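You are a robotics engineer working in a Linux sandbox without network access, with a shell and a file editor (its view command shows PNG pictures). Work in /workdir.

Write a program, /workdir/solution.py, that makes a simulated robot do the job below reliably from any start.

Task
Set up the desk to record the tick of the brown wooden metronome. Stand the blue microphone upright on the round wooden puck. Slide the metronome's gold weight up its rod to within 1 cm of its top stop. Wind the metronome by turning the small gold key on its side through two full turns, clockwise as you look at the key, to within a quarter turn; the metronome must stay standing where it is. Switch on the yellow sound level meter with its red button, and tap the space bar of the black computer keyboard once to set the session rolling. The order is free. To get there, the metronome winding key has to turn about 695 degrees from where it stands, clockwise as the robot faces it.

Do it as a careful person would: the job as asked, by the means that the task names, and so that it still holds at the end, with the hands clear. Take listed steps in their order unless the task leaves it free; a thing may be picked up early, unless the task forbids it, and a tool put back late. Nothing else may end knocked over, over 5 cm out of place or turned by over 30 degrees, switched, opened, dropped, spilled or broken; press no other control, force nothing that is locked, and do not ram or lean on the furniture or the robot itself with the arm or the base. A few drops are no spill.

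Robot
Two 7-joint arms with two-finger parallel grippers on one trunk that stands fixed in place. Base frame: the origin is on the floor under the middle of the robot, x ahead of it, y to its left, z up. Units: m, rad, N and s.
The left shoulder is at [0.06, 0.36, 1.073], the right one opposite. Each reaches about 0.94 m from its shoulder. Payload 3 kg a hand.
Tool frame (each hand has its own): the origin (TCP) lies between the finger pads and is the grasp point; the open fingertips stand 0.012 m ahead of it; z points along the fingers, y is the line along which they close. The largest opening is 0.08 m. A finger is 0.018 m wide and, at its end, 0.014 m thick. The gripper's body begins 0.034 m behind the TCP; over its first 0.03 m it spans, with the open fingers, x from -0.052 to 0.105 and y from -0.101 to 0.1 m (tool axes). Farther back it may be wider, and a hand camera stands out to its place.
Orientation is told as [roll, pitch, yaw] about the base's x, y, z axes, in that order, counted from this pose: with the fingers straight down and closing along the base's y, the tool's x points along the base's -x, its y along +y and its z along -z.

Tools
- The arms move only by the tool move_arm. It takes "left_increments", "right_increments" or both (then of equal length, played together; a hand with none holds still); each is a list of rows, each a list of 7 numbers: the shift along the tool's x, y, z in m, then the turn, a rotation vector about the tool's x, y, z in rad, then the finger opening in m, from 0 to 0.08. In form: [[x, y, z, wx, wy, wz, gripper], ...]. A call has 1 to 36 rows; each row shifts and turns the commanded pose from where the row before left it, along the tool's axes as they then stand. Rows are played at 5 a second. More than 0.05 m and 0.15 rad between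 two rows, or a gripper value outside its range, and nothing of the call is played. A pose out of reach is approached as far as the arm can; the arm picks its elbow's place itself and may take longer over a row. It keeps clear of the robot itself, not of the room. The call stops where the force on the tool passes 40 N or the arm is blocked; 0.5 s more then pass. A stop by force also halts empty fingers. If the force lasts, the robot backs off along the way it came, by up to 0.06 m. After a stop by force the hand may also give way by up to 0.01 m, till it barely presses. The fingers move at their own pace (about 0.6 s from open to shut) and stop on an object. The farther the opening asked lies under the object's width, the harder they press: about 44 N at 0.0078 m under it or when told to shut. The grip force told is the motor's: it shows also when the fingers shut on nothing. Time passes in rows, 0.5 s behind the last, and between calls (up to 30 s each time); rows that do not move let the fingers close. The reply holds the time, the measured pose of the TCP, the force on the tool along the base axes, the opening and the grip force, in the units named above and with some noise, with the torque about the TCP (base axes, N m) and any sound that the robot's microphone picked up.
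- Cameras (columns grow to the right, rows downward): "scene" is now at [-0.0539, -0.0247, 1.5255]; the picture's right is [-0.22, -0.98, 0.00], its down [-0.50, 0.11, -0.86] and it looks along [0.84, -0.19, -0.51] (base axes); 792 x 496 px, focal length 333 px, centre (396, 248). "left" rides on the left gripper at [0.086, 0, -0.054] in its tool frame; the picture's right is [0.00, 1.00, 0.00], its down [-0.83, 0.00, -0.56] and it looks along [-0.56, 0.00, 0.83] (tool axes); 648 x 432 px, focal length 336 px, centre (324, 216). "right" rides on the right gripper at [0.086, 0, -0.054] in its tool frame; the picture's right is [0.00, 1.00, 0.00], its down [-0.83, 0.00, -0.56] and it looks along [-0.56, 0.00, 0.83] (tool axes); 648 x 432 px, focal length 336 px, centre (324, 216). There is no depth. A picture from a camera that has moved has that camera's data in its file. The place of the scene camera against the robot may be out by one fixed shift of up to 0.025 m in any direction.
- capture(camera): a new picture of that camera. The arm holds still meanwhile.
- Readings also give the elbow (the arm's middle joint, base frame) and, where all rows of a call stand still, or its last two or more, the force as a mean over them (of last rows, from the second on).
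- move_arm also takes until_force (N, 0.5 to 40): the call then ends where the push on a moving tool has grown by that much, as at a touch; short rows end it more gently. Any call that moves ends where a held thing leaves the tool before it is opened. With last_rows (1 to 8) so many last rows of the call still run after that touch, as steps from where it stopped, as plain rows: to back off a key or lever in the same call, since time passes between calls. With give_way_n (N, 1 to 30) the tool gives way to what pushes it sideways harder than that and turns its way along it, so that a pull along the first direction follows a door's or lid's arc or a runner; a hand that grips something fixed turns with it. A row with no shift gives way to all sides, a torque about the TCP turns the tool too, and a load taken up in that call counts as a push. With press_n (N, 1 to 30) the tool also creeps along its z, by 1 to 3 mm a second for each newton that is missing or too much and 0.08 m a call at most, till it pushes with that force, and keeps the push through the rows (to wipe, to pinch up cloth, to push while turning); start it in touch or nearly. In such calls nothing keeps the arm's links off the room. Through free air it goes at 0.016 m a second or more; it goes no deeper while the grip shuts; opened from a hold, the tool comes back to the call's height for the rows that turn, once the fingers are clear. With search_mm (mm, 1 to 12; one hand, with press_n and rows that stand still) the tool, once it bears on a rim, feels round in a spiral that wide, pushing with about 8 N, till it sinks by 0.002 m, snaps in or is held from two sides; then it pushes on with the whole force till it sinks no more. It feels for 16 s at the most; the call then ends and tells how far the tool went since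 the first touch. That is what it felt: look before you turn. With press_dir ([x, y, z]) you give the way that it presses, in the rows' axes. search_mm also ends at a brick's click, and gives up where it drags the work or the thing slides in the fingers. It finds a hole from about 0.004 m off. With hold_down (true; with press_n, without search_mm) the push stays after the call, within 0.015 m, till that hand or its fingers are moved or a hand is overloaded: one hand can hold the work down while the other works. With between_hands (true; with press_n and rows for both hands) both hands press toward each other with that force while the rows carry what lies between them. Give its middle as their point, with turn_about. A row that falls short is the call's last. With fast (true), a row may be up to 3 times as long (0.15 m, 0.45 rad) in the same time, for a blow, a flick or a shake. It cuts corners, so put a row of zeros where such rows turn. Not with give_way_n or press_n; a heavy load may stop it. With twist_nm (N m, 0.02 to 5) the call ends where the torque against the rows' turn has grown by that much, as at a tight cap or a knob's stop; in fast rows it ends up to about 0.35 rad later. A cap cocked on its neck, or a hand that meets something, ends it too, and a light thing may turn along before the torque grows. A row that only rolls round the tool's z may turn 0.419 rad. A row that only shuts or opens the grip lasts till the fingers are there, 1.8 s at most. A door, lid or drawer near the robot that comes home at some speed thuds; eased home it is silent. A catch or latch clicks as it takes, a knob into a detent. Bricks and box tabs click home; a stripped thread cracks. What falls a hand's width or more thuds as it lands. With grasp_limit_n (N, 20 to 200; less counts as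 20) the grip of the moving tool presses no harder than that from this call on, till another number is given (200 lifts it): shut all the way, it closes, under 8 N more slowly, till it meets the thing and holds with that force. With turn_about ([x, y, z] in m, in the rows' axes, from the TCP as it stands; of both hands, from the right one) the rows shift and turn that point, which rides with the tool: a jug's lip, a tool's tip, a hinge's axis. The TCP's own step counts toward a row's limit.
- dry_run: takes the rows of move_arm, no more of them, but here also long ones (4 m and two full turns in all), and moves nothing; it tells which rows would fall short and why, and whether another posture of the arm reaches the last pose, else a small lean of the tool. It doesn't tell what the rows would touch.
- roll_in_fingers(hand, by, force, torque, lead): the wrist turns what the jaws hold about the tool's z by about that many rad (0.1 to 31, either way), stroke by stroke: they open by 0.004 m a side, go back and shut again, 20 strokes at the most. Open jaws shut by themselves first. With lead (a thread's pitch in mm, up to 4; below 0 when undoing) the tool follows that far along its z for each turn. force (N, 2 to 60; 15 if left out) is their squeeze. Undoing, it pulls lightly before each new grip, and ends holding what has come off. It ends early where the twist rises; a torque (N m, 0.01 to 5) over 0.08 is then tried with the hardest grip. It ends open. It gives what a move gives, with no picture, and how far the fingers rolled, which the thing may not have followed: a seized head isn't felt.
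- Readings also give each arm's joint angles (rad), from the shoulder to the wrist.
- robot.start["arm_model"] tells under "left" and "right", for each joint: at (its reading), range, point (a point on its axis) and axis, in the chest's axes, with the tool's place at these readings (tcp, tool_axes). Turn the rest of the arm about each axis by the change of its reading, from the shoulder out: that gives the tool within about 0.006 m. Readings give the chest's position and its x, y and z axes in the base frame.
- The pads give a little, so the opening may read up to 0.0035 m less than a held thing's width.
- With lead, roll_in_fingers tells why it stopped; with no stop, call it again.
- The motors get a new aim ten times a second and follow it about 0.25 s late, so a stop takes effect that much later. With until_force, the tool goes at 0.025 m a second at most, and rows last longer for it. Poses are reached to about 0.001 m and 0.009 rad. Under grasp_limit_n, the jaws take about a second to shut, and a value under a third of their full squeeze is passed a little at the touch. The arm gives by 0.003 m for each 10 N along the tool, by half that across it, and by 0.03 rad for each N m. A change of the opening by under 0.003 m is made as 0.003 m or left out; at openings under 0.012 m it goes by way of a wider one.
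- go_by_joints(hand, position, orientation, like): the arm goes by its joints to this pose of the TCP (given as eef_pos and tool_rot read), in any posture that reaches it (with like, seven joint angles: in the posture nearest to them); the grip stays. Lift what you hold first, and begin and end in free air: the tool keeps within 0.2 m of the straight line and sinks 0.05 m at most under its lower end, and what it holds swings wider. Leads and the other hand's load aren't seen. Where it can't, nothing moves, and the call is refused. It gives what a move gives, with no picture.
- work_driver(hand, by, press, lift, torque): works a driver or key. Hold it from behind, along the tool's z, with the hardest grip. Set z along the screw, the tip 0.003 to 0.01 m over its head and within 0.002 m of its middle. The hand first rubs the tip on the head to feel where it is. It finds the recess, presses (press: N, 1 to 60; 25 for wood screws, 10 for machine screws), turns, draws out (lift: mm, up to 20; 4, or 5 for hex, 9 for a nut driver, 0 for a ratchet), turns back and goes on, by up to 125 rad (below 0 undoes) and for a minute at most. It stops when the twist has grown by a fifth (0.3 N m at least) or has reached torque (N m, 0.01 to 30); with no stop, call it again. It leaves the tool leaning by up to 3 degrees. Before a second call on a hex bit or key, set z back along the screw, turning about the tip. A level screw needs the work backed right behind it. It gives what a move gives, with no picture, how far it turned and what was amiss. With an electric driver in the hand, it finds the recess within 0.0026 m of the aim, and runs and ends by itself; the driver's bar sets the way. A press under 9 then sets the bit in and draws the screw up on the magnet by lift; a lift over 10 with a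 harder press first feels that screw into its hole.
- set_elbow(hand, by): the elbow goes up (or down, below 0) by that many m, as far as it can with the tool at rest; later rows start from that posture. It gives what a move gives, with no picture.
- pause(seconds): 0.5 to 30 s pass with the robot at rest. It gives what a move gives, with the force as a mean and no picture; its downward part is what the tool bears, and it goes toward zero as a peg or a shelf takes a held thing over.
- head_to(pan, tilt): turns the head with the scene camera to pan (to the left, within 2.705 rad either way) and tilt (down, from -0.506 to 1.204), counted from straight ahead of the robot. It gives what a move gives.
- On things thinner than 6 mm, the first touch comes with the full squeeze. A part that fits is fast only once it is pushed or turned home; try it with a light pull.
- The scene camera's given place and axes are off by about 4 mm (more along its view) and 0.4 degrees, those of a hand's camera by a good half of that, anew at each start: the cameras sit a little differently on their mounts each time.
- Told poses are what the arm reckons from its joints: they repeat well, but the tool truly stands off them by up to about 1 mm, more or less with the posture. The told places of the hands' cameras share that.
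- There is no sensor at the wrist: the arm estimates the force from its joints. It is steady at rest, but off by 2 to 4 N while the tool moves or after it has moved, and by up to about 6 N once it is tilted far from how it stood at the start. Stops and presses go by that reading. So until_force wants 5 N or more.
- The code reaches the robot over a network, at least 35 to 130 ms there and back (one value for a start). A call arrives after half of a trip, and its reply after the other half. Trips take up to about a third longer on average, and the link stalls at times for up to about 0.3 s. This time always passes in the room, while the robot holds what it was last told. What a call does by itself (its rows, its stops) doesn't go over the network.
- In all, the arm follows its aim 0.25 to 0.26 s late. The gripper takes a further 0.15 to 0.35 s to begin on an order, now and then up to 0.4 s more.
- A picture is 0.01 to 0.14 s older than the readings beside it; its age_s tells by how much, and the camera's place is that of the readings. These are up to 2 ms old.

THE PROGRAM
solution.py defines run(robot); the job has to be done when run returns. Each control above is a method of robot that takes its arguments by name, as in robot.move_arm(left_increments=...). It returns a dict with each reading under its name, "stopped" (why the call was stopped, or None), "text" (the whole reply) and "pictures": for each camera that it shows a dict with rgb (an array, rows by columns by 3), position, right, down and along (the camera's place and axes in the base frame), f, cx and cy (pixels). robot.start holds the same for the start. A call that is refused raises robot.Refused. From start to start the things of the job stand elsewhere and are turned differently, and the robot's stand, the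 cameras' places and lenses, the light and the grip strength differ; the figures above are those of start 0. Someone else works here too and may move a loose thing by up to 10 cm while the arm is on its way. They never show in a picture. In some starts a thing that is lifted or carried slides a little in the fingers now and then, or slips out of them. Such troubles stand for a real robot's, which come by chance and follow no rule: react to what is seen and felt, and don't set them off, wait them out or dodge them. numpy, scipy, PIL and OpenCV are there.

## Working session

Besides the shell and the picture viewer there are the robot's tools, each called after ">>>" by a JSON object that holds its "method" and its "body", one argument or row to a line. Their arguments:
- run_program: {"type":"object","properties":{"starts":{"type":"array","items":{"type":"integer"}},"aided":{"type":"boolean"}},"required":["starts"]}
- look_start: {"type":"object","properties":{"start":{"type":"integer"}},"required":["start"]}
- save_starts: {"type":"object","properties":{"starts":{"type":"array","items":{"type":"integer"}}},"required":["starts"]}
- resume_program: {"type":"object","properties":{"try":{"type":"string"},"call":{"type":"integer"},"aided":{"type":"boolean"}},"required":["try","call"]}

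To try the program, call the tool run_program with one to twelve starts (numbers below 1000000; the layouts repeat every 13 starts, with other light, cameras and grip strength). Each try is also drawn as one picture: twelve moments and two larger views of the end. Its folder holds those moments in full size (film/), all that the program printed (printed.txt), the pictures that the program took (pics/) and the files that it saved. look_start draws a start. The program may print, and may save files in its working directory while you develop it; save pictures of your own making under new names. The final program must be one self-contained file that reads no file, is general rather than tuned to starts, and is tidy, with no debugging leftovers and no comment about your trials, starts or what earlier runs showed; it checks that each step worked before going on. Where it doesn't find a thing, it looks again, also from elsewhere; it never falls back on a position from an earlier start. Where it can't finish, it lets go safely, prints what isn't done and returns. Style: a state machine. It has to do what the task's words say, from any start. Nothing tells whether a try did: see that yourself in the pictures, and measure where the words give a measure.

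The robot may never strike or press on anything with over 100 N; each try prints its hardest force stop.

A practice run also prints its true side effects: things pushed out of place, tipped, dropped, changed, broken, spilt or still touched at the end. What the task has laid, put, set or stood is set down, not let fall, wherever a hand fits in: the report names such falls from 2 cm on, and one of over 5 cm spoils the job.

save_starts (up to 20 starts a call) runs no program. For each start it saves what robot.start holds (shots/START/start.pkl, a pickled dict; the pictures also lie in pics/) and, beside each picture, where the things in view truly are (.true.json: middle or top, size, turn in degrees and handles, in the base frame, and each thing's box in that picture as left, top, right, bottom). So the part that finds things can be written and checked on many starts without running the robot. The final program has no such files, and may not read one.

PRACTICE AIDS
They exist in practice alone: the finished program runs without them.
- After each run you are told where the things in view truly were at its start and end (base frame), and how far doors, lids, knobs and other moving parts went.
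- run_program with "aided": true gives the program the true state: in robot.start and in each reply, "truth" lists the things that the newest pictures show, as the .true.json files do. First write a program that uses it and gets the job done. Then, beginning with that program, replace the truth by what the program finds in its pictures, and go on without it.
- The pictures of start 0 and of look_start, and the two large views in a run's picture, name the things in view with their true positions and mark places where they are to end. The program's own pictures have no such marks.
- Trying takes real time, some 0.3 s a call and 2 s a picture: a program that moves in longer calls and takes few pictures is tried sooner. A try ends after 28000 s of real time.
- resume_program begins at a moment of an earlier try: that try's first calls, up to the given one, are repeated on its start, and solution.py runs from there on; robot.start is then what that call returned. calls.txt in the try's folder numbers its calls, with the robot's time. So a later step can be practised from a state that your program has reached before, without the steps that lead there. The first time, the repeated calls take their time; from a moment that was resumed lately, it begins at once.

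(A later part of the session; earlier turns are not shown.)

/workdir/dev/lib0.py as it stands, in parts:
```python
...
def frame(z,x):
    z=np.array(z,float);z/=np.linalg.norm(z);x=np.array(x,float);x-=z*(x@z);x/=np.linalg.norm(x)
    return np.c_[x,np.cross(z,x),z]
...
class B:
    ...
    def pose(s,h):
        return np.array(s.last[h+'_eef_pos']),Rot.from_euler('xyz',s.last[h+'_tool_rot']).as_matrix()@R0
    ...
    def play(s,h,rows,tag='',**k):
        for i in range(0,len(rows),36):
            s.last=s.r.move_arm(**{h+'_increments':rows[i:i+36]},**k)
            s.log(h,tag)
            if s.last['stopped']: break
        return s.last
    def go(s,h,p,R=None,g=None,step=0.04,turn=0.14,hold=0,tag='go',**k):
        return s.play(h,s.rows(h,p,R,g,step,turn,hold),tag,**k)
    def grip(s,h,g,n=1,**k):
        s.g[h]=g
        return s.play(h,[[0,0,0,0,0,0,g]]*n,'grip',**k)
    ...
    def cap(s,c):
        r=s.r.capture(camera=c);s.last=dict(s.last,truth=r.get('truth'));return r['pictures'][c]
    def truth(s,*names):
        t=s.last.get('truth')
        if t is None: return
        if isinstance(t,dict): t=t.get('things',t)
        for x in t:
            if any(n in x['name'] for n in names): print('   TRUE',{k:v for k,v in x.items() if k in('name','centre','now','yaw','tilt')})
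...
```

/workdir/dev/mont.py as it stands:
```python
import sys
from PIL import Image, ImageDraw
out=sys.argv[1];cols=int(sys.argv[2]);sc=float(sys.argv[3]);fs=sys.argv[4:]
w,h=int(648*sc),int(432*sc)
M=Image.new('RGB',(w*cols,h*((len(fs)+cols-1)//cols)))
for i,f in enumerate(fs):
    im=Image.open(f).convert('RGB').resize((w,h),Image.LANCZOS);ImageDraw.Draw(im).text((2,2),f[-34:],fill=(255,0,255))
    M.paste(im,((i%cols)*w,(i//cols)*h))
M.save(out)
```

```bash
cd /workdir; d=$(ls -d runs/* | tail -1); grep -v "rod'" $d/printed.txt | sed -e "s/STOP None \[\]//" -e "s/'name': 'metronome//" -e 's/, /,/g' | cut -c1-230
```

```text
go t 2.0 left [0.5,0.4004,1.1] [-0.004,-0.002,-0.002] F [0.5,-0.2,-1.1] T [0.14,0.13,-0.19] w 0.0799 0.0 q [0.101,-0.347,-0.178,2.36,-0.063,1.126,-0.04] 
go t 5.2 right [0.6196,-0.1798,1.0495] [-0.002,0.789,1.573] F [-1.8,-1.8,-2.0] T [-0.05,-0.03,0.26] w 0.0799 0.0 q [0.298,0.379,0.272,1.674,-0.738,1.611,-0.829] 
go t 7.0 right [0.6995,-0.2202,0.915] [-0.007,1.325,1.562] F [0.9,-4.4,-1.2] T [0.21,0.08,-0.01] w 0.0342 0.0 q [0.466,0.956,0.075,1.255,-1.101,1.84,-0.785] 
go t 8.9 right [0.7002,-0.2722,0.9054] [-0.007,1.323,1.562] F [1.1,-3.5,-1.4] T [0.09,0.03,0.03] w 0.0342 0.1 q [0.403,0.89,0.052,1.398,-1.122,1.744,-0.749] 
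grip t 10.8 right [0.7002,-0.2721,0.9053] [-0.009,1.323,1.56] F [1.0,-3.1,-1.2] T [0.09,0.03,0.01] w 0.019 16.5 q [0.403,0.89,0.052,1.398,-1.122,1.744,-0.749] 
grip t 12.0 right [0.7002,-0.2721,0.9052] [-0.009,1.323,1.56] F [1.2,-3.3,-1.4] T [0.09,0.04,0.01] w 0.019 15.7 q [0.403,0.89,0.052,1.398,-1.122,1.744,-0.749] 
   TRUE { weight','centre': [0.7,-0.28,0.902],'now': 0.04}
   TRUE { winding key','centre': [0.629,-0.33,0.79],'now': 25.0}
   TRUE {','centre': [0.7,-0.319,0.86],'yaw': -180.0,'tilt': 0}
 t 13.6 right [0.6999,-0.2722,0.9131] [-0.007,1.323,1.562] F [-1.2,-4.1,-1.1] T [0.08,0.08,0.22] w 0.019 16.4 q [0.405,0.874,0.051,1.405,-1.122,1.747,-0.757] 
 t 15.0 right [0.7001,-0.2721,0.9218] [-0.007,1.323,1.564] F [-0.8,-3.9,-1.4] T [0.11,0.06,0.2] w 0.019 16.6 q [0.405,0.859,0.051,1.41,-1.122,1.751,-0.766] 
 t 16.4 right [0.7002,-0.2723,0.929] [-0.007,1.323,1.564] F [0.8,-5.5,-1.8] T [0.07,0.1,-0.04] w 0.019 16.5 q [0.407,0.845,0.051,1.415,-1.122,1.754,-0.773] 
 t 17.8 right [0.7005,-0.272,0.9375] [-0.004,1.323,1.565] F [-1.2,-5.0,-3.5] T [-0.11,0.05,0.24] w 0.019 16.9 q [0.407,0.831,0.049,1.417,-1.122,1.761,-0.784] 
   TRUE { weight','centre': [0.7,-0.279,0.934],'now': 0.0724}
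   TRUE { winding key','centre': [0.629,-0.33,0.79],'now': 25.0}
   TRUE {','centre': [0.7,-0.319,0.86],'yaw': 180.0,'tilt': 0}
grip t 19.1 right [0.7005,-0.272,0.9375] [-0.005,1.323,1.564] F [-0.8,-4.6,-3.5] T [-0.14,-0.01,0.24] w 0.0342 0.0 q [0.407,0.831,0.049,1.417,-1.122,1.761,-0.784] 
go t 20.4 right [0.6999,-0.22,0.9299] [0.005,1.328,1.573] F [-0.1,-2.1,-0.7] T [0.07,0.06,0.13] w 0.0342 0.1 q [0.476,0.932,0.059,1.262,-1.096,1.847,-0.806] 
   TRUE { weight','centre': [0.7,-0.279,0.934],'now': 0.0724}
   TRUE { winding key','centre': [0.629,-0.33,0.79],'now': 25.0}
   TRUE {','centre': [0.7,-0.319,0.86],'yaw': 180.0,'tilt': 0}
go t 22.2 right [0.5499,-0.2003,1.0505] [0.0,0.785,1.575] F [-0.7,-1.1,-0.4] T [0.05,-0.08,0.08] w 0.0342 0.1 q [0.321,0.162,0.244,1.965,-0.677,1.532,-0.791] 
go t 25.5 right [0.4793,-0.3301,0.9499] [0.0,0.0,-0.004] F [-1.3,0.4,-0.5] T [-0.08,-0.01,-0.01] w 0.0342 0.1 q [0.075,-0.185,-0.003,2.632,0.0,0.695,0.075] 
joints t 29.7 right [0.4999,-0.3302,0.8499] [-2.787,1.571,0.354] F [2.4,0.4,0.1] T [-0.18,0.17,0.18] w 0.0342 0.2 q [-1.424,1.066,0.895,2.803,2.538,1.422,-0.871] 
go t 32.1 right [0.5748,-0.3302,0.7901] [1.574,0.434,-1.565] F [2.3,-2.9,-1.4] T [-0.1,-0.05,0.62] w 0.0111 0.1 q [-0.942,0.988,0.691,2.529,2.705,1.534,-1.744] 
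go t 33.4 right [0.5898,-0.3295,0.7902] [1.573,0.438,-1.576] F [2.1,-0.6,-1.6] T [-0.18,-0.01,0.25] w 0.0111 0.0 q [-0.96,1.023,0.723,2.487,2.714,1.497,-1.768] 
go t 35.6 right [0.6149,-0.3296,0.7893] [1.564,0.44,-1.571] F [2.6,-1.9,-1.0] T [-0.23,0.04,0.44] w 0.0111 0.1 q [-0.934,1.03,0.735,2.416,2.738,1.436,-1.751] 
grip t 37.7 right [0.6149,-0.3298,0.7899] [1.566,0.438,-1.571] F [1.9,-0.8,-0.1] T [-0.15,0.13,0.39] w 0.0036 23.0 q [-0.934,1.028,0.735,2.417,2.737,1.438,-1.751] 
grip t 38.9 right [0.6149,-0.3298,0.7899] [1.566,0.438,-1.571] F [1.7,-0.7,-0.4] T [-0.16,0.13,0.39] w 0.0036 22.9 q [-0.934,1.028,0.735,2.417,2.737,1.438,-1.751] 
   TRUE { weight','centre': [0.7,-0.279,0.934],'now': 0.0724}
   TRUE { winding key','centre': [0.629,-0.33,0.79],'now': 25.0}
   TRUE {','centre': [0.7,-0.319,0.86],'yaw': 180.0,'tilt': 0}
roll t 41.1 right [0.6151,-0.3296,0.7899] [-1.548,1.518,1.597] F [0.8,-1.9,2.3] T [-0.32,-0.03,0.43] w 0.0036 22.5 q [-1.215,1.314,0.88,2.382,2.555,1.272,-0.827] 
roll t 43.4 right [0.6153,-0.3299,0.7899] [-1.562,0.321,1.572] F [2.1,-0.8,-0.9] T [-0.31,0.17,0.45] w 0.0036 22.3 q [-1.353,1.494,0.934,2.361,2.48,1.15,0.218] 
roll t 45.6 right [0.6154,-0.3297,0.7898] [-1.564,-0.866,1.571] F [4.1,0.9,-0.9] T [-0.33,0.0,0.23] w 0.0036 22.3 q [-1.356,1.497,0.934,2.358,2.471,1.141,1.407] 
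   TRUE { weight','centre': [0.701,-0.28,0.934],'now': 0.0723}
   TRUE { winding key','centre': [0.63,-0.329,0.79],'now': 228.9}
   TRUE {','centre': [0.7,-0.319,0.86],'yaw': 180.0,'tilt': 0}
grip t 47.2 right [0.6156,-0.3297,0.7901] [-1.565,-0.874,1.572] F [3.4,0.0,-0.5] T [-0.08,0.1,0.23] w 0.0118 0.0 q [-1.356,1.499,0.934,2.358,2.468,1.141,1.415] 
go t 48.5 right [0.5797,-0.3299,0.7899] [-1.565,-0.874,1.572] F [2.4,-0.9,-1.4] T [-0.13,-0.03,0.37] w 0.0118 0.0 q [-1.419,1.477,0.888,2.456,2.421,1.18,1.405] 
back t 50.9 right [0.5797,-0.331,0.7897] [1.564,0.869,-1.576] F [1.3,-2.3,-0.8] T [-0.09,-0.01,0.37] w 0.0118 0.1 q [-0.948,0.993,0.703,2.517,2.717,1.513,-1.314] 
   TRUE { weight','centre': [0.7,-0.279,0.934],'now': 0.0723}
   TRUE { winding key','centre': [0.63,-0.329,0.79],'now': 229.1}
   TRUE {','centre': [0.7,-0.319,0.86],'yaw': 180.0,'tilt': 0}
go t 52.2 right [0.5899,-0.3291,0.7899] [1.564,0.874,-1.574] F [1.2,-1.3,0.4] T [-0.18,0.16,0.42] w 0.0118 0.1 q [-0.937,1.0,0.71,2.489,2.728,1.496,-1.309] 
go t 54.4 right [0.6149,-0.33,0.7903] [1.578,0.873,-1.565] F [2.8,-2.2,0.9] T [-0.14,0.16,0.54] w 0.0118 0.0 q [-0.942,1.04,0.738,2.416,2.724,1.445,-1.326] 
grip t 55.8 right [0.6149,-0.3299,0.7901] [1.578,0.866,-1.564] F [3.4,-1.6,0.8] T [-0.3,0.12,0.52] w 0.0036 22.3 q [-0.941,1.04,0.737,2.416,2.724,1.445,-1.33] 
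grip t 57.0 right [0.6149,-0.3299,0.7901] [1.578,0.868,-1.564] F [3.2,-1.4,0.8] T [-0.31,0.18,0.47] w 0.0036 21.9 q [-0.941,1.04,0.737,2.416,2.724,1.445,-1.33] 
   TRUE { weight','centre': [0.7,-0.279,0.934],'now': 0.0723}
   TRUE { winding key','centre': [0.63,-0.33,0.79],'now': 229.2}
   TRUE {','centre': [0.7,-0.319,0.86],'yaw': -180.0,'tilt': 0}
roll t 59.2 right [0.6151,-0.3299,0.7905] [-1.581,1.22,1.562] F [0.6,-1.2,-3.3] T [-0.36,-0.28,0.33] w 0.0036 22.1 q [-1.19,1.285,0.867,2.388,2.567,1.299,-0.504] 
roll t 61.4 right [0.6154,-0.3302,0.7903] [-1.574,0.18,1.572] F [2.3,-0.5,-0.2] T [-0.24,0.15,0.47] w 0.0036 22.3 q [-1.358,1.504,0.932,2.358,2.459,1.148,0.36] 
roll t 63.6 right [0.6152,-0.3303,0.7899] [-1.581,-0.869,1.579] F [1.8,0.2,-2.1] T [-0.25,-0.12,0.35] w 0.0036 21.9 q [-1.349,1.494,0.927,2.36,2.459,1.161,1.419] 
   TRUE { weight','centre': [0.7,-0.279,0.934],'now': 0.0722}
   TRUE { winding key','centre': [0.63,-0.33,0.79],'now': 409.3}
   TRUE {','centre': [0.7,-0.319,0.86],'yaw': -180.0,'tilt': 0}
grip t 65.0 right [0.6151,-0.3305,0.79] [-1.573,-0.876,1.572] F [1.8,-1.5,-0.4] T [-0.08,0.14,0.37] w 0.0118 0.0 q [-1.353,1.494,0.93,2.36,2.466,1.155,1.422] 
go t 66.2 right [0.5796,-0.33,0.7899] [-1.573,-0.876,1.572] F [4.2,-2.0,-1.5] T [-0.03,0.01,0.4] w 0.0118 0.1 q [-1.412,1.473,0.885,2.456,2.421,1.194,1.412] 
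back t 68.6 right [0.5796,-0.3297,0.7906] [1.581,0.873,-1.558] F [1.8,-1.3,-0.7] T [-0.15,-0.04,0.45] w 0.0118 0.0 q [-0.946,0.998,0.7,2.515,2.704,1.524,-1.312] 
   TRUE { weight','centre': [0.7,-0.279,0.934],'now': 0.0722}
   TRUE { winding key','centre': [0.63,-0.33,0.79],'now': 409.3}
   TRUE {','centre': [0.701,-0.318,0.86],'yaw': -180.0,'tilt': 0}
go t 70.0 right [0.59,-0.3301,0.7898] [1.564,0.872,-1.581] F [3.2,-0.2,-1.0] T [-0.1,-0.02,0.28] w 0.0118 0.0 q [-0.97,1.026,0.728,2.487,2.712,1.485,-1.337] 
go t 72.2 right [0.6147,-0.3295,0.7895] [1.564,0.874,-1.581] F [3.1,-1.5,-0.7] T [-0.17,0.09,0.48] w 0.0118 0.0 q [-0.942,1.038,0.742,2.417,2.737,1.442,-1.328] 
grip t 73.6 right [0.6148,-0.3295,0.79] [1.58,0.869,-1.569] F [4.6,-1.3,-0.3] T [-0.22,0.04,0.44] w 0.0035 43.9 q [-0.941,1.04,0.737,2.416,2.73,1.452,-1.33] 
grip t 74.8 right [0.6148,-0.3295,0.79] [1.573,0.873,-1.571] F [4.8,-2.1,0.4] T [-0.14,0.13,0.49] w 0.0036 23.2 q [-0.941,1.038,0.738,2.416,2.731,1.445,-1.326] 
   TRUE { weight','centre': [0.7,-0.279,0.934],'now': 0.0721}
   TRUE { winding key','centre': [0.63,-0.33,0.79],'now': 409.8}
   TRUE {','centre': [0.701,-0.318,0.86],'yaw': -180.0,'tilt': 0}
roll t 77.0 right [0.6151,-0.3294,0.7903] [-1.569,1.223,1.569] F [2.8,-0.4,3.9] T [-0.33,0.27,0.39] w 0.0036 23.6 q [-1.185,1.281,0.867,2.388,2.578,1.3,-0.508] 
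roll t 79.2 right [0.6154,-0.3299,0.7899] [-1.574,0.175,1.572] F [3.3,-1.6,-0.5] T [-0.32,0.18,0.64] w 0.0036 22.7 q [-1.36,1.508,0.932,2.356,2.459,1.145,0.363] 
roll t 81.4 right [0.6152,-0.3295,0.7896] [-1.576,-0.871,1.576] F [2.3,-1.6,-2.7] T [-0.2,-0.16,0.48] w 0.0036 22.8 q [-1.351,1.497,0.929,2.358,2.463,1.155,1.417] 
   TRUE { weight','centre': [0.701,-0.279,0.934],'now': 0.0721}
   TRUE { winding key','centre': [0.63,-0.329,0.79],'now': 589.4}
   TRUE {','centre': [0.701,-0.318,0.86],'yaw': -180.0,'tilt': 0}
grip t 82.8 right [0.6153,-0.3296,0.7896] [-1.58,-0.88,1.579] F [2.4,-3.2,-2.5] T [-0.04,-0.1,0.57] w 0.0118 0.0 q [-1.353,1.501,0.929,2.358,2.457,1.155,1.424] 
go t 84.0 right [0.5794,-0.3302,0.7904] [-1.58,-0.88,1.578] F [3.0,-2.3,-0.9] T [0.07,-0.03,0.46] w 0.0118 0.0 q [-1.415,1.477,0.885,2.456,2.414,1.192,1.414] 
back t 86.4 right [0.5796,-0.3304,0.7904] [1.569,0.873,-1.571] F [2.5,-0.9,-0.9] T [-0.13,0.07,0.36] w 0.0118 0.1 q [-0.949,0.995,0.703,2.517,2.712,1.517,-1.314] 
   TRUE { weight','centre': [0.701,-0.279,0.934],'now': 0.0721}
   TRUE { winding key','centre': [0.63,-0.329,0.79],'now': 589.5}
   TRUE {','centre': [0.701,-0.318,0.86],'yaw': -180.0,'tilt': 0}
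go t 87.7 right [0.59,-0.3299,0.7899] [1.573,0.878,-1.569] F [1.4,-2.1,-2.0] T [-0.19,-0.06,0.46] w 0.0118 0.1 q [-0.939,1.004,0.71,2.487,2.721,1.499,-1.306] 
go t 89.9 right [0.6149,-0.3296,0.7902] [1.57,0.869,-1.573] F [3.0,-1.4,-0.8] T [-0.16,0.05,0.33] w 0.0118 0.1 q [-0.967,1.058,0.754,2.414,2.716,1.431,-1.351] 
grip t 91.3 right [0.6148,-0.3296,0.7901] [1.57,0.867,-1.571] F [3.2,-2.2,-0.8] T [-0.22,0.07,0.45] w 0.0036 20.6 q [-0.965,1.058,0.752,2.414,2.714,1.431,-1.351] 
grip t 92.5 right [0.6148,-0.3296,0.7901] [1.57,0.867,-1.571] F [3.0,-2.0,-0.8] T [-0.23,0.03,0.46] w 0.0036 20.7 q [-0.965,1.058,0.752,2.414,2.716,1.431,-1.351] 
   TRUE { weight','centre': [0.701,-0.279,0.934],'now': 0.0721}
   TRUE { winding key','centre': [0.63,-0.329,0.79],'now': 589.6}
   TRUE {','centre': [0.701,-0.318,0.86],'yaw': -180.0,'tilt': 0}
roll t 94.7 right [0.6149,-0.3294,0.7903] [-1.58,1.494,1.562] F [2.1,-2.6,0.4] T [-0.24,0.2,0.46] w 0.0036 20.7 q [-1.15,1.239,0.85,2.393,2.597,1.325,-0.74] 
roll t 96.9 right [0.6149,-0.3293,0.7901] [-1.569,0.705,1.573] F [3.4,-0.2,-1.4] T [-0.21,0.01,0.46] w 0.0036 20.0 q [-1.314,1.445,0.92,2.367,2.494,1.189,-0.122] 
roll t 99.2 right [0.615,-0.3299,0.79] [-1.571,-0.077,1.571] F [2.0,-1.9,-0.9] T [-0.3,0.09,0.64] w 0.0038 21.1 q [-1.347,1.489,0.929,2.361,2.47,1.159,0.627] 
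   TRUE { weight','centre': [0.701,-0.279,0.934],'now': 0.072}
   TRUE { winding key','centre': [0.63,-0.33,0.79],'now': 723.9}
   TRUE {','centre': [0.701,-0.318,0.86],'yaw': -180.0,'tilt': 0}
grip t 100.5 right [0.615,-0.3299,0.79] [-1.573,-0.085,1.571] F [2.0,-1.1,-1.7] T [-0.11,0.0,0.52] w 0.0118 0.1 q [-1.349,1.492,0.929,2.36,2.466,1.159,0.634] 
go t 101.9 right [0.5795,-0.3296,0.79] [-1.573,-0.085,1.571] F [2.5,-1.9,-0.4] T [0.05,0.13,0.47] w 0.0118 0.1 q [-1.408,1.468,0.883,2.457,2.421,1.199,0.625] 
back t 104.5 right [0.5803,-0.3295,0.7901] [1.571,0.08,-1.569] F [3.3,-0.2,-0.5] T [-0.08,0.07,0.29] w 0.0118 0.1 q [-0.935,0.99,0.696,2.515,2.719,1.522,-2.098] 
   TRUE { weight','centre': [0.701,-0.279,0.934],'now': 0.072}
   TRUE { winding key','centre': [0.63,-0.33,0.79],'now': 724.1}
   TRUE {','centre': [0.701,-0.318,0.86],'yaw': -180.0,'tilt': 0}
```

```bash
cd /workdir; cat > dev/e3.py <<'E'
def T(b,n):
    for x in b.last['truth']:
        if x['name']==n: b.known[n]=x
    return b.known.get(n)
def lean(az,th):
    d=np.array([np.cos(az),np.sin(az),0]);return frame(d*np.sin(th)+[0,0,-np.cos(th)],d)
def run(robot):
    b=B(robot);b.known={}
    for x in b.last['truth']: b.known[x['name']]=x
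    D=frame([0,0,-1],[-1,0,0])
    b.go('left',[0.5,0.35,1.12],D)
    btn=np.array(T(b,'level meter power button')['handles'][0])
    b.go('right',[0.55,-0.25,1.12],Rot.from_euler('z',1.6).as_matrix()@D)
    R=lean(0,np.radians(30))
    b.go('right',[btn[0]-0.12,btn[1],1.06],R)
    tip=R@[-0.009,0,0.012]
    b.go('right',btn-tip+[-0.02,0,0.09],R); b.cap('right')
    b.go('right',btn-tip+[0,0,0.012],R,g=0.0,hold=3); b.cap('right')
    dn=[*(R.T@[0,0,-0.002]),0,0,0,0];up=[*(R.T@[0,0,0.012]),0,0,0,0]
    b.play('right',[dn]*12+[up]*2,'press',until_force=7,last_rows=2); print(b.last['text'][-400:])
    b.go('right',btn-tip+[-0.02,0,0.09],R,g=0.08); b.cap('right');b.truth('button')
    b.go('right',[btn[0]-0.12,btn[1],1.06],R)
    b.go('right',[0.45,-0.4,1.1],R)
    # mic
    b.go('left',[0.55,0.3,1.12],Rot.from_euler('z',-1.6).as_matrix()@D)
    b.go('left',[0.65,0.22,1.1],lean(0,np.radians(40))); b.cap('left'); b.truth('microphone','puck')
    m=np.array(T(b,'ribbon microphone')['centre']);p=np.array(T(b,'record rest puck')['centre'])
    az=lambda p:np.arctan2(p[1]-0.36,p[0]-0.06)
    for k in range(3):
        R=lean(az(m),np.radians(45));g=np.array([m[0],m[1],0.911-0.02])
        b.go('left',g-R[:,2]*0.09,R); b.cap('left'); b.truth('microphone','puck')
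        m2=np.array(T(b,'ribbon microphone')['centre'])
        if np.linalg.norm(m2-m)>0.004: m=m2;continue
        b.go('left',g,R,step=0.02,hold=1); b.cap('left'); b.truth('microphone','puck')
        m2=np.array(T(b,'ribbon microphone')['centre'])
        if np.linalg.norm(m2-m)>0.004: m=m2;b.go('left',g-R[:,2]*0.09,R);continue
        break
    b.grip('left',0.0);b.play('left',[[0]*7]*3)
    b.go('left',g+[0,0,0.04],step=0.01,hold=3); b.cap('left'); b.truth('microphone','puck')
    p=np.array(T(b,'record rest puck')['centre']);R=lean(az(p),np.radians(45))
    b.go('left',[p[0],p[1],g[2]+0.04],R,step=0.02,hold=3); b.cap('left');b.cap('scene'); b.truth('microphone','puck')
    b.play('left',[[*(R.T@[0,0,-0.002]),0,0,0,0]]*16,'lower',until_force=6)
    b.play('left',[[0]*7]*3); b.truth('microphone','puck')
    b.grip('left',0.08)
    b.go('left',b.pose('left')[0]-R[:,2]*0.1,step=0.02); b.cap('left'); b.truth('microphone','puck')
    sb=np.array(T(b,'space bar')['handles'][0]);R=lean(0,np.radians(30));tip=R@[-0.009,0,0.012]
    b.go('left',[sb[0]-0.03,sb[1],1.02],R); b.cap('left')
    b.go('left',sb-tip+[-0.02,0,0.10],R); b.cap('left')
    b.go('left',sb-tip+[-0.001,0,0.012],R,g=0.0,hold=3); b.cap('left')
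    dn=[*(R.T@[0,0,-0.002]),0,0,0,0];up=[*(R.T@[0,0,0.012]),0,0,0,0]
    b.play('left',[dn]*12+[up]*2,'press',until_force=7,last_rows=2)
    b.go('left',[0.5,0.3,0.95],R); b.last=robot.head_to(pan=0.1,tilt=0.35); b.cap('scene')
E
cat dev/lib0.py dev/e3.py > solution.py
```

```text
(no output)
```

>>> {"method": "run_program", "body": {
  "starts": [1],
  "aided": true
}}

```text
start 1: the program ran to its end; ended at 62 s after 41 calls; force stops 0; side effects: none; picture: runs/005_start1/film.png
truly, at the start (base frame, m): ribbon microphone middle [0.896, 0.307, 0.835], turned 137.0 degrees; record rest puck middle [0.898, 0.084, 0.77], turned 72.0 degrees; metronome weight middle [0.75, -0.23, 0.902], slid to 0.04 (shut 0.0, open 0.075); metronome winding key middle [0.679, -0.28, 0.79], turned to 25.0 degrees (shut 0.0, open 360.0); level meter power button middle [0.882, -0.09, 0.791], slid to -0.0 (shut 0.0, open 0.003); space bar middle [0.688, 0.18, 0.784], slid to -0.0 (shut 0.0, open 0.004); alt key middle [0.689, 0.25, 0.784], slid to -0.0 (shut 0.0, open 0.004); metronome rod middle [0.75, -0.23, 0.877], turned to 0.0 degrees (shut 0.0, open 22.0); system key middle [0.689, 0.274, 0.784], slid to -0.0 (shut 0.0, open 0.004); v key middle [0.707, 0.201, 0.784], slid to -0.0 (shut 0.0, open 0.004); c key middle [0.707, 0.22, 0.784], slid to -0.0 (shut 0.0, open 0.004); b key middle [0.706, 0.182, 0.784], slid to -0.0 (shut 0.0, open 0.004); x key middle [0.707, 0.238, 0.784], slid to -0.0 (shut 0.0, open 0.004); n key middle [0.706, 0.164, 0.784], slid to -0.0 (shut 0.0, open 0.004); z key middle [0.707, 0.257, 0.784], slid to -0.0 (shut 0.0, open 0.004); control key middle [0.689, 0.297, 0.784], slid to -0.0 (shut 0.0, open 0.004)
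truly, at the end (base frame, m): ribbon microphone middle [0.897, 0.084, 0.855], turned 123.0 degrees; record rest puck middle [0.898, 0.084, 0.77], turned 72.0 degrees; metronome weight middle [0.75, -0.23, 0.902], slid to 0.04 (shut 0.0, open 0.075); metronome winding key middle [0.679, -0.28, 0.79], turned to 25.0 degrees (shut 0.0, open 360.0); space bar middle [0.688, 0.18, 0.784], slid to -0.0 (shut 0.0, open 0.004); control key middle [0.689, 0.297, 0.784], slid to -0.0 (shut 0.0, open 0.004); system key middle [0.689, 0.274, 0.784], slid to -0.0 (shut 0.0, open 0.004); alt key middle [0.689, 0.25, 0.784], slid to -0.0 (shut 0.0, open 0.004); shift key middle [0.708, 0.288, 0.784], slid to -0.0 (shut 0.0, open 0.004); z key middle [0.707, 0.257, 0.784], slid to -0.0 (shut 0.0, open 0.004); x key middle [0.707, 0.238, 0.784], slid to -0.0 (shut 0.0, open 0.004); c key middle [0.707, 0.22, 0.784], slid to -0.0 (shut 0.0, open 0.004); caps key middle [0.727, 0.292, 0.784], slid to -0.0 (shut 0.0, open 0.004); a key middle [0.726, 0.266, 0.784], slid to -0.0 (shut 0.0, open 0.004); v key middle [0.707, 0.201, 0.784], slid to -0.0 (shut 0.0, open 0.004); s key middle [0.726, 0.248, 0.784], slid to -0.0 (shut 0.0, open 0.004)
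truly, parts that move: metronome weight slides from 0 (shut) to 75 (open) mm: 40 at the start, 40 to 40 on the way, 40 at the end; metronome winding key turns from 0 (shut) to 360 (open) degrees: 25 at the start, 25 to 25 on the way, 25 at the end; level meter power button slides from 0 (shut) to 3 (open) mm: -0 at the start, -0 to -0 on the way, -0 at the end; space bar slides from 0 (shut) to 4 (open) mm: -0 at the start, -0 to -0 on the way, -0 at the end; alt key slides from 0 (shut) to 4 (open) mm: -0 at the start, -0 to -0 on the way, -0 at the end; metronome rod turns from 0 (shut) to 22 (open) degrees: 0 at the start, 0 to 0 on the way, 0 at the end; system key slides from 0 (shut) to 4 (open) mm: -0 at the start, -0 to -0 on the way, -0 at the end; v key slides from 0 (shut) to 4 (open) mm: -0 at the start, -0 to -0 on the way, -0 at the end
: 123.0, 'tilt': 0}
   TRUE {'name': 'record rest puck', 'centre': [0.898, 0.084, 0.77], 'yaw': 72.0, 'tilt': 0}
lower t 45.0 left [0.8973, 0.0833, 0.9106] [0.0, 0.785, 2.822] F [2.3, 1.2, -2.2] T [0.05, 0.0, -0.11] w 0.0419 48.2 q [0.178, 1.07, 0.18, 1.133, -0.435, 0.173, -2.862] STOP stopped in row 14 (left hand): the force on the tool changed by as much as was asked; the commanded pose now lies on the row's line, as far along as the tool got ["stopped in row 14 (left hand): the force on the tool changed by as much as was asked; the commanded pose now lies on the row's line, as far along as the tool got"]
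 t 46.2 left [0.8973, 0.083, 0.9106] [0.0, 0.785, 2.822] F [2.0, 1.2, -3.1] T [0.05, 0.04, -0.1] w 0.0419 47.8 q [0.178, 1.07, 0.18, 1.133, -0.435, 0.175, -2.862] STOP None []
   TRUE {'name': 'ribbon microphone', 'centre': [0.897, 0.084, 0.856], 'yaw': 123.0, 'tilt': 0}
   TRUE {'name': 'record rest puck', 'centre': [0.898, 0.084, 0.77], 'yaw': 72.0, 'tilt': 0}
grip t 47.3 left [0.8977, 0.0838, 0.9109] [0.0, 0.785, 2.822] F [1.2, 2.0, -0.4] T [-0.05, -0.04, -0.19] w 0.0798 0.1 q [0.176, 1.072, 0.182, 1.133, -0.435, 0.175, -2.864] STOP None []
go t 48.9 left [0.8298, 0.106, 0.9806] [0.0, 0.785, 2.822] F [1.5, 0.4, -0.4] T [0.16, 0.05, -0.1] w 0.0798 0.2 q [0.147, 0.7, 0.154, 1.604, -0.487, 0.065, -2.765] STOP None []
   TRUE {'name': 'ribbon microphone', 'centre': [0.897, 0.084, 0.855], 'yaw': 123.0, 'tilt': 0}
   TRUE {'name': 'record rest puck', 'centre': [0.898, 0.084, 0.77], 'yaw': 72.0, 'tilt': 0}
go t 51.2 left [0.6594, 0.1804, 1.021] [0.0, 0.525, 3.138] F [0.6, 0.9, -1.7] T [-0.01, -0.09, -0.02] w 0.0798 0.0 q [0.216, 0.127, 0.061, 2.22, -0.469, 0.318, -2.459] STOP None []
go t 53.2 left [0.6682, 0.1804, 0.9049] [-0.002, 0.522, 3.138] F [-0.9, 0.6, -0.9] T [0.03, -0.27, -0.13] w 0.0798 0.0 q [0.38, 0.387, -0.161, 2.182, -0.724, 0.094, -2.192] STOP None []
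go t 55.0 left [0.6887, 0.1802, 0.8173] [0.0, 0.523, -3.14] F [0.0, 0.9, 1.2] T [0.02, 0.09, -0.06] w 0.0 37.0 q [0.485, 0.653, -0.304, 2.042, -0.796, -0.056, -2.047] STOP None []
press t 58.7 left [0.6885, 0.1803, 0.8251] [0.0, 0.523, -3.14] F [-0.1, 0.6, -1.4] T [-0.05, -0.12, 0.0] w 0.0 37.1 q [0.468, 0.628, -0.284, 2.051, -0.805, -0.038, -2.051] STOP None ['a touch in row 11; it went on from row 13', 'heard: click']
go t 60.6 left [0.5, 0.2986, 0.9498] [0.0, 0.527, -3.142] F [2.3, 2.4, -1.8] T [-0.1, 0.05, -0.2] w 0.0 36.8 q [0.897, -0.234, -0.955, 2.719, -1.384, 0.145, -1.895] STOP None []
```

```bash
cd /workdir; d=$(ls -d runs/* | tail -1); grep -v "rod'" $d/printed.txt | sed -e "s/STOP None \[\]//" -e "s/'name': '//" -e 's/, /,/g' -e 's/T \[[^]]*\] //' -e 's/ q \[[^]]*\]//' | cut -c1-260 | head -60;  python3 dev/mont.py v/a.png 4 0.7 $(ls $d/pics/*.png | grep -v 000_)
```

```text
go t 1.4 left [0.4997,0.3509,1.1203] [-0.002,-0.002,-0.001] F [-0.8,-1.3,-0.5] w 0.08 0.0 
go t 4.3 right [0.5501,-0.2499,1.1205] [0.002,0.0,1.604] F [-0.5,-1.9,-0.1] w 0.08 0.1 
go t 7.3 right [0.7626,-0.0906,1.0609] [-0.003,0.527,3.138] F [-0.6,-0.1,-2.3] w 0.08 0.0 
go t 9.0 right [0.8632,-0.0902,0.8978] [0.002,0.522,-3.14] F [-0.3,0.0,-1.3] w 0.08 0.1 
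go t 10.6 right [0.8837,-0.0903,0.8209] [-0.004,0.525,3.14] F [-2.2,1.3,-1.0] w 0.0 36.7 
press t 14.4 right [0.8841,-0.0905,0.8294] [-0.004,0.525,3.14] F [0.1,0.1,-0.2] w 0.0 37.1 STOP None ['a touch in row 12; it went on from row 13','heard: click']
0.0
right_grasp_force: 37.1
right_joint angles: [0.281,1.208,0.08,0.929,-0.433,0.536,-2.529]
right_elbow: [0.3701,-0.2641,1.108]
right joints allow a turn about the tool's z of: [5.061,-1.222]
a touch in row 12; it went on from row 13
chest position: [0.0001,0.0001,1.0729]
chest axes: [[1.0,0.0,-0.0001],[0.0,1.0,0.0],[0.0001,0.0,1.0]]
head pan,tilt: [-0.281,0.648]
heard: click
go t 15.3 right [0.8636,-0.0895,0.8989] [0.002,0.524,-3.142] F [-0.8,1.9,1.0] w 0.0797 0.0 
   TRUE {level meter power button','centre': [0.882,-0.09,0.791],'now': -0.0}
   TRUE {level meter hold button','centre': [0.858,-0.09,0.791],'now': -0.0}
go t 16.9 right [0.7615,-0.0895,1.0602] [0.002,0.524,-3.14] F [-0.1,-0.8,-0.3] w 0.0797 0.1 
go t 19.9 right [0.4506,-0.3991,1.1002] [0.0,0.525,-3.14] F [1.1,0.4,0.1] w 0.0797 0.0 
go t 22.8 left [0.5503,0.3003,1.1206] [-0.002,0.003,-1.6] F [-2.1,0.7,-1.2] w 0.08 0.1 
go t 25.9 left [0.6489,0.2195,1.1003] [0.0,0.7,-3.14] F [0.3,0.3,-0.8] w 0.08 0.1 
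   TRUE {ribbon microphone','centre': [0.896,0.307,0.835],'yaw': 137.0,'tilt': 0}
   TRUE {record rest puck','centre': [0.898,0.084,0.77],'yaw': 72.0,'tilt': 0}
go t 28.6 left [0.8334,0.3099,0.9546] [0.007,0.784,3.086] F [1.3,1.2,0.7] w 0.08 0.1 
   TRUE {ribbon microphone','centre': [0.896,0.307,0.835],'yaw': 137.0,'tilt': 0}
   TRUE {record rest puck','centre': [0.898,0.084,0.77],'yaw': 72.0,'tilt': 0}
go t 30.6 left [0.8965,0.3065,0.8906] [-0.004,0.789,3.075] F [0.7,0.5,-0.8] w 0.08 0.1 
   TRUE {ribbon microphone','centre': [0.896,0.307,0.835],'yaw': 137.0,'tilt': 0}
   TRUE {record rest puck','centre': [0.898,0.084,0.77],'yaw': 72.0,'tilt': 0}
grip t 33.2 left [0.8966,0.3075,0.8905] [-0.002,0.789,3.075] F [0.7,0.8,-0.6] w 0.0419 48.1 
 t 35.1 left [0.8969,0.3074,0.8905] [-0.004,0.789,3.075] F [0.7,1.2,-0.8] w 0.0419 48.7 
go t 38.0 left [0.8956,0.3067,0.931] [-0.004,0.789,3.075] F [2.8,0.0,-5.4] w 0.0419 48.2 
   TRUE {ribbon microphone','centre': [0.895,0.308,0.876],'yaw': 137.0,'tilt': 0}
   TRUE {record rest puck','centre': [0.898,0.084,0.77],'yaw': 72.0,'tilt': 0}
go t 41.6 left [0.8967,0.0835,0.9312] [0.002,0.785,2.824] F [-0.1,2.2,-3.5] w 0.0419 48.0 
   TRUE {ribbon microphone','centre': [0.896,0.084,0.876],'yaw': 123.0,'tilt': 0}
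   TRUE {record rest puck','centre': [0.898,0.084,0.77],'yaw': 72.0,'tilt': 0}
lower t 45.0 left [0.8973,0.0833,0.9106] [0.0,0.785,2.822] F [2.3,1.2,-2.2] w 0.0419 48.2 STOP stopped in row 14 (left hand): the force on the tool changed by as much as was asked; the commanded pose now lies on the row's line,as far along as the tool got ["st
 t 46.2 left [0.8973,0.083,0.9106] [0.0,0.785,2.822] F [2.0,1.2,-3.1] w 0.0419 47.8 
   TRUE {ribbon microphone','centre': [0.897,0.084,0.856],'yaw': 123.0,'tilt': 0}
   TRUE {record rest puck','centre': [0.898,0.084,0.77],'yaw': 72.0,'tilt': 0}
grip t 47.3 left [0.8977,0.0838,0.9109] [0.0,0.785,2.822] F [1.2,2.0,-0.4] w 0.0798 0.1 
go t 48.9 left [0.8298,0.106,0.9806] [0.0,0.785,2.822] F [1.5,0.4,-0.4] w 0.0798 0.2 
   TRUE {ribbon microphone','centre': [0.897,0.084,0.855],'yaw': 123.0,'tilt': 0}
   TRUE {record rest puck','centre': [0.898,0.084,0.77],'yaw': 72.0,'tilt': 0}
go t 51.2 left [0.6594,0.1804,1.021] [0.0,0.525,3.138] F [0.6,0.9,-1.7] w 0.0798 0.0 
go t 53.2 left [0.6682,0.1804,0.9049] [-0.002,0.522,3.138] F [-0.9,0.6,-0.9] w 0.0798 0.0 
go t 55.0 left [0.6887,0.1802,0.8173] [0.0,0.523,-3.14] F [0.0,0.9,1.2] w 0.0 37.0 
press t 58.7 left [0.6885,0.1803,0.8251] [0.0,0.523,-3.14] F [-0.1,0.6,-1.4] w 0.0 37.1 STOP None ['a touch in row 11; it went on from row 13','heard: click']
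go t 60.6 left [0.5,0.2986,0.9498] [0.0,0.527,-3.142] F [2.3,2.4,-1.8] w 0.0 36.8 
```

View /workdir/v/a.png

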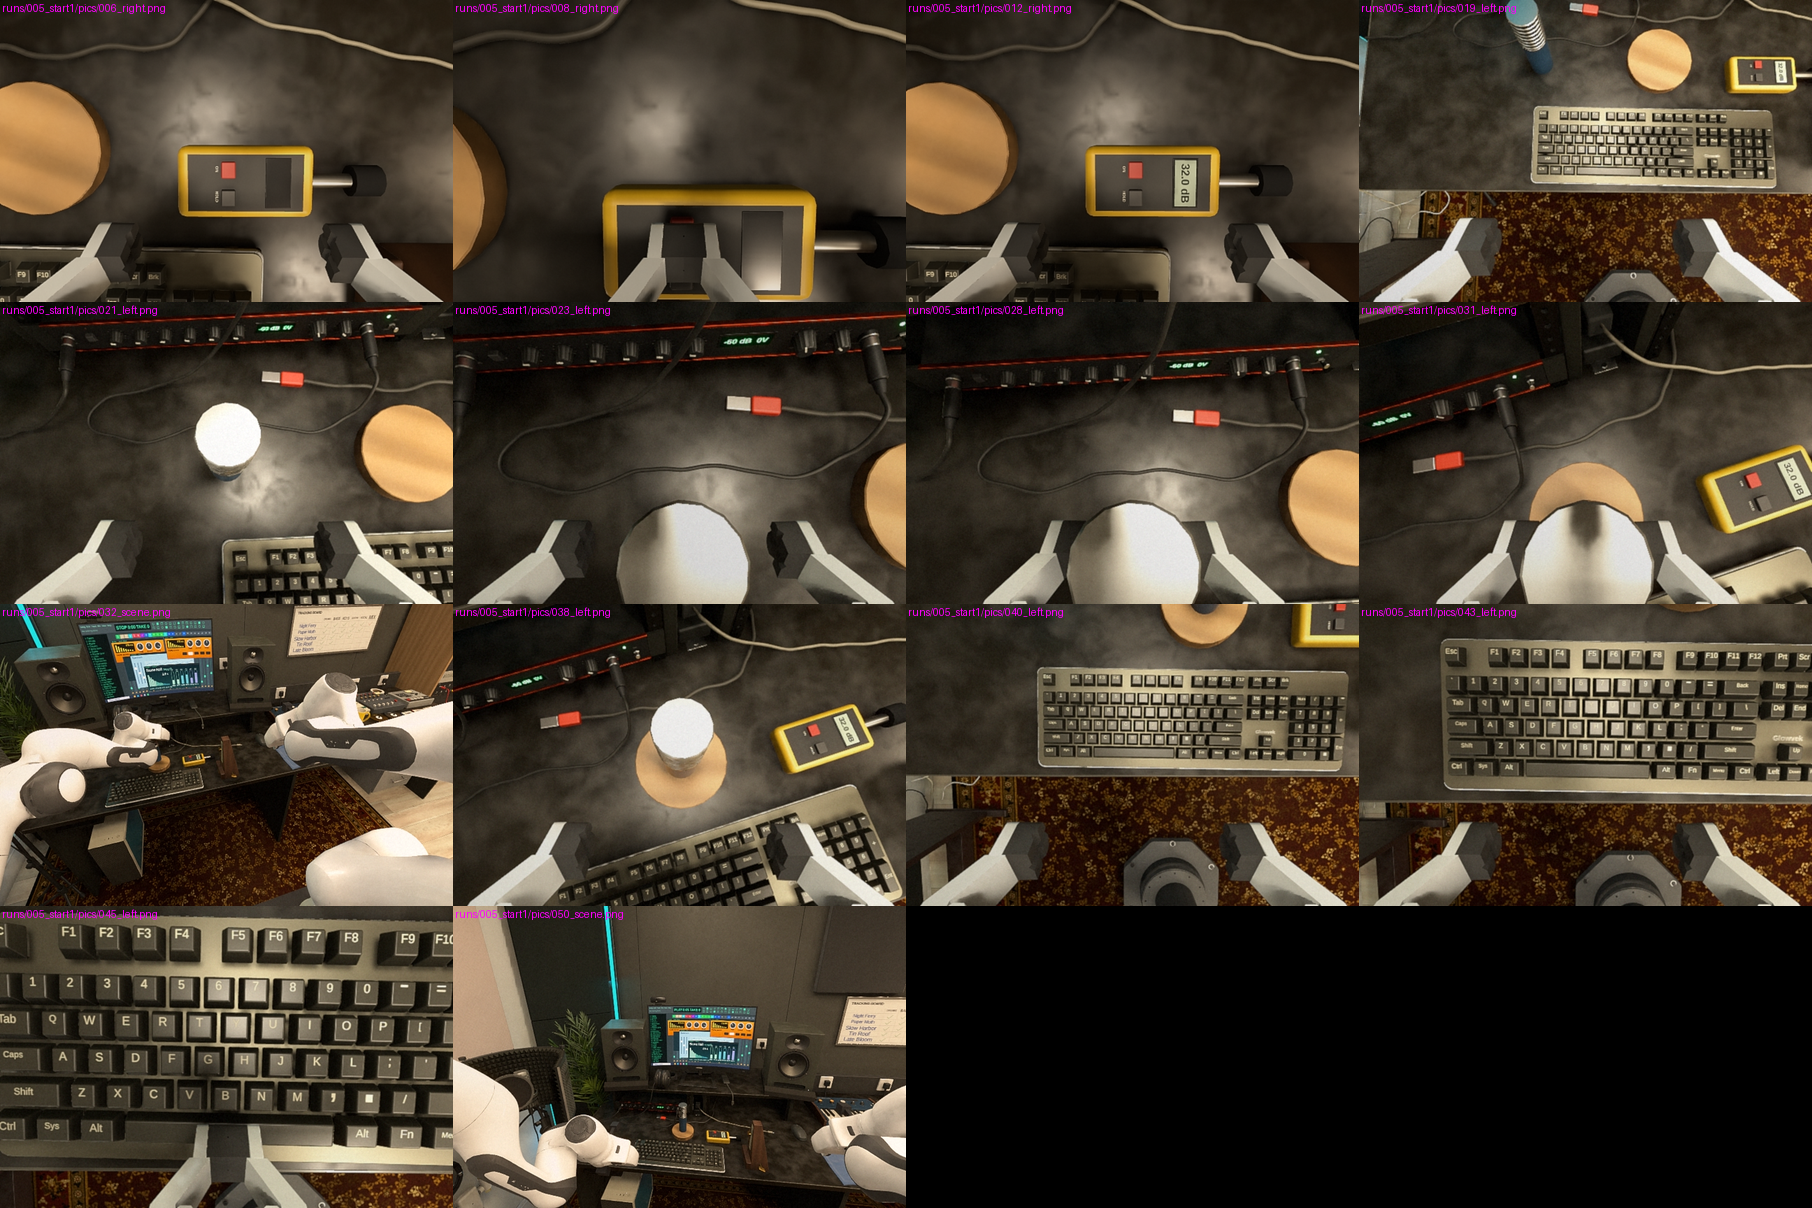

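```bash
cd /workdir
cat > dev/e4.py <<'E'
import json
def T(b,n):
    for x in b.last['truth']:
        if x['name']==n: b.known[n]=x
    return b.known.get(n)
def lean(az,th):
    d=np.array([np.cos(az),np.sin(az),0]);return frame(d*np.sin(th)+[0,0,-np.cos(th)],d)
def run(robot):
    b=B(robot);b.known={};L=open('log.txt','w')
    import builtins
    globals()['print']=lambda *a:builtins.print(*a,file=L,flush=True)
    for x in b.last['truth']: b.known[x['name']]=x
    def cap(tag,c='left'):
        b.cap(c);print('CAP',tag);b.truth('microphone','puck')
        return np.array(T(b,'ribbon microphone')['centre']),np.array(T(b,'record rest puck')['centre'])
    D=frame([0,0,-1],[-1,0,0])
    b.go('right',[0.52,-0.30,1.13],D); b.cap('right')
    b.go('left',[0.60,0.20,1.13],D); m,p=cap('survey')
    b.go('left',[0.58,0.26,1.12],Rot.from_euler('z',-1.6).as_matrix()@D)
    b.go('left',[0.60,0.26,1.10],lean(0,np.radians(40)))
    az=lambda p:np.arctan2(p[1]-0.36,p[0]-0.06)
    for k in range(4):
        R=lean(az(m),np.radians(45));g=np.array([m[0],m[1],0.911-0.02]);d=np.array([np.cos(az(m)),np.sin(az(m)),0])
        ok=True
        for tag,off,st in (('pre1',-0.13*d+[0,0,0.09],0.04),('pre2',-0.05*d+[0,0,0.055],0.03),('at',0*d,0.02)):
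            b.go('left',g+off,R,step=st); m2,p=cap(tag)
            if np.linalg.norm(m2-m)>0.004:
                m=m2;ok=False;b.go('left',g-0.1*d+[0,0,0.1]);break
        if ok: break
    b.grip('left',0.0);b.play('left',[[0]*7]*3)
    b.go('left',g+[0,0,0.038],step=0.01,hold=3); m,p=cap('lifted')
    a=b.pose('left')[0]
    for f in (0.33,0.66,1):
        e=np.array([p[0],p[1],a[2]]);q=a+(e-a)*f;R=lean(az(q),np.radians(45))
        b.go('left',q,R,step=0.02,hold=3); m,p=cap('carry')
    b.play('left',[[*(R.T@[0,0,-0.002]),0,0,0,0]]*16,'lower',until_force=6)
    b.play('left',[[0]*7]*3); cap('down')
    b.grip('left',0.08)
    b.go('left',b.pose('left')[0]-R[:,2]*0.08,step=0.02); cap('back')
    b.go('left',b.pose('left')[0]+[-0.09,0,0.04]); cap('back2')
E
cat dev/lib0.py dev/e4.py > solution.py
```

```text
(no output)
```

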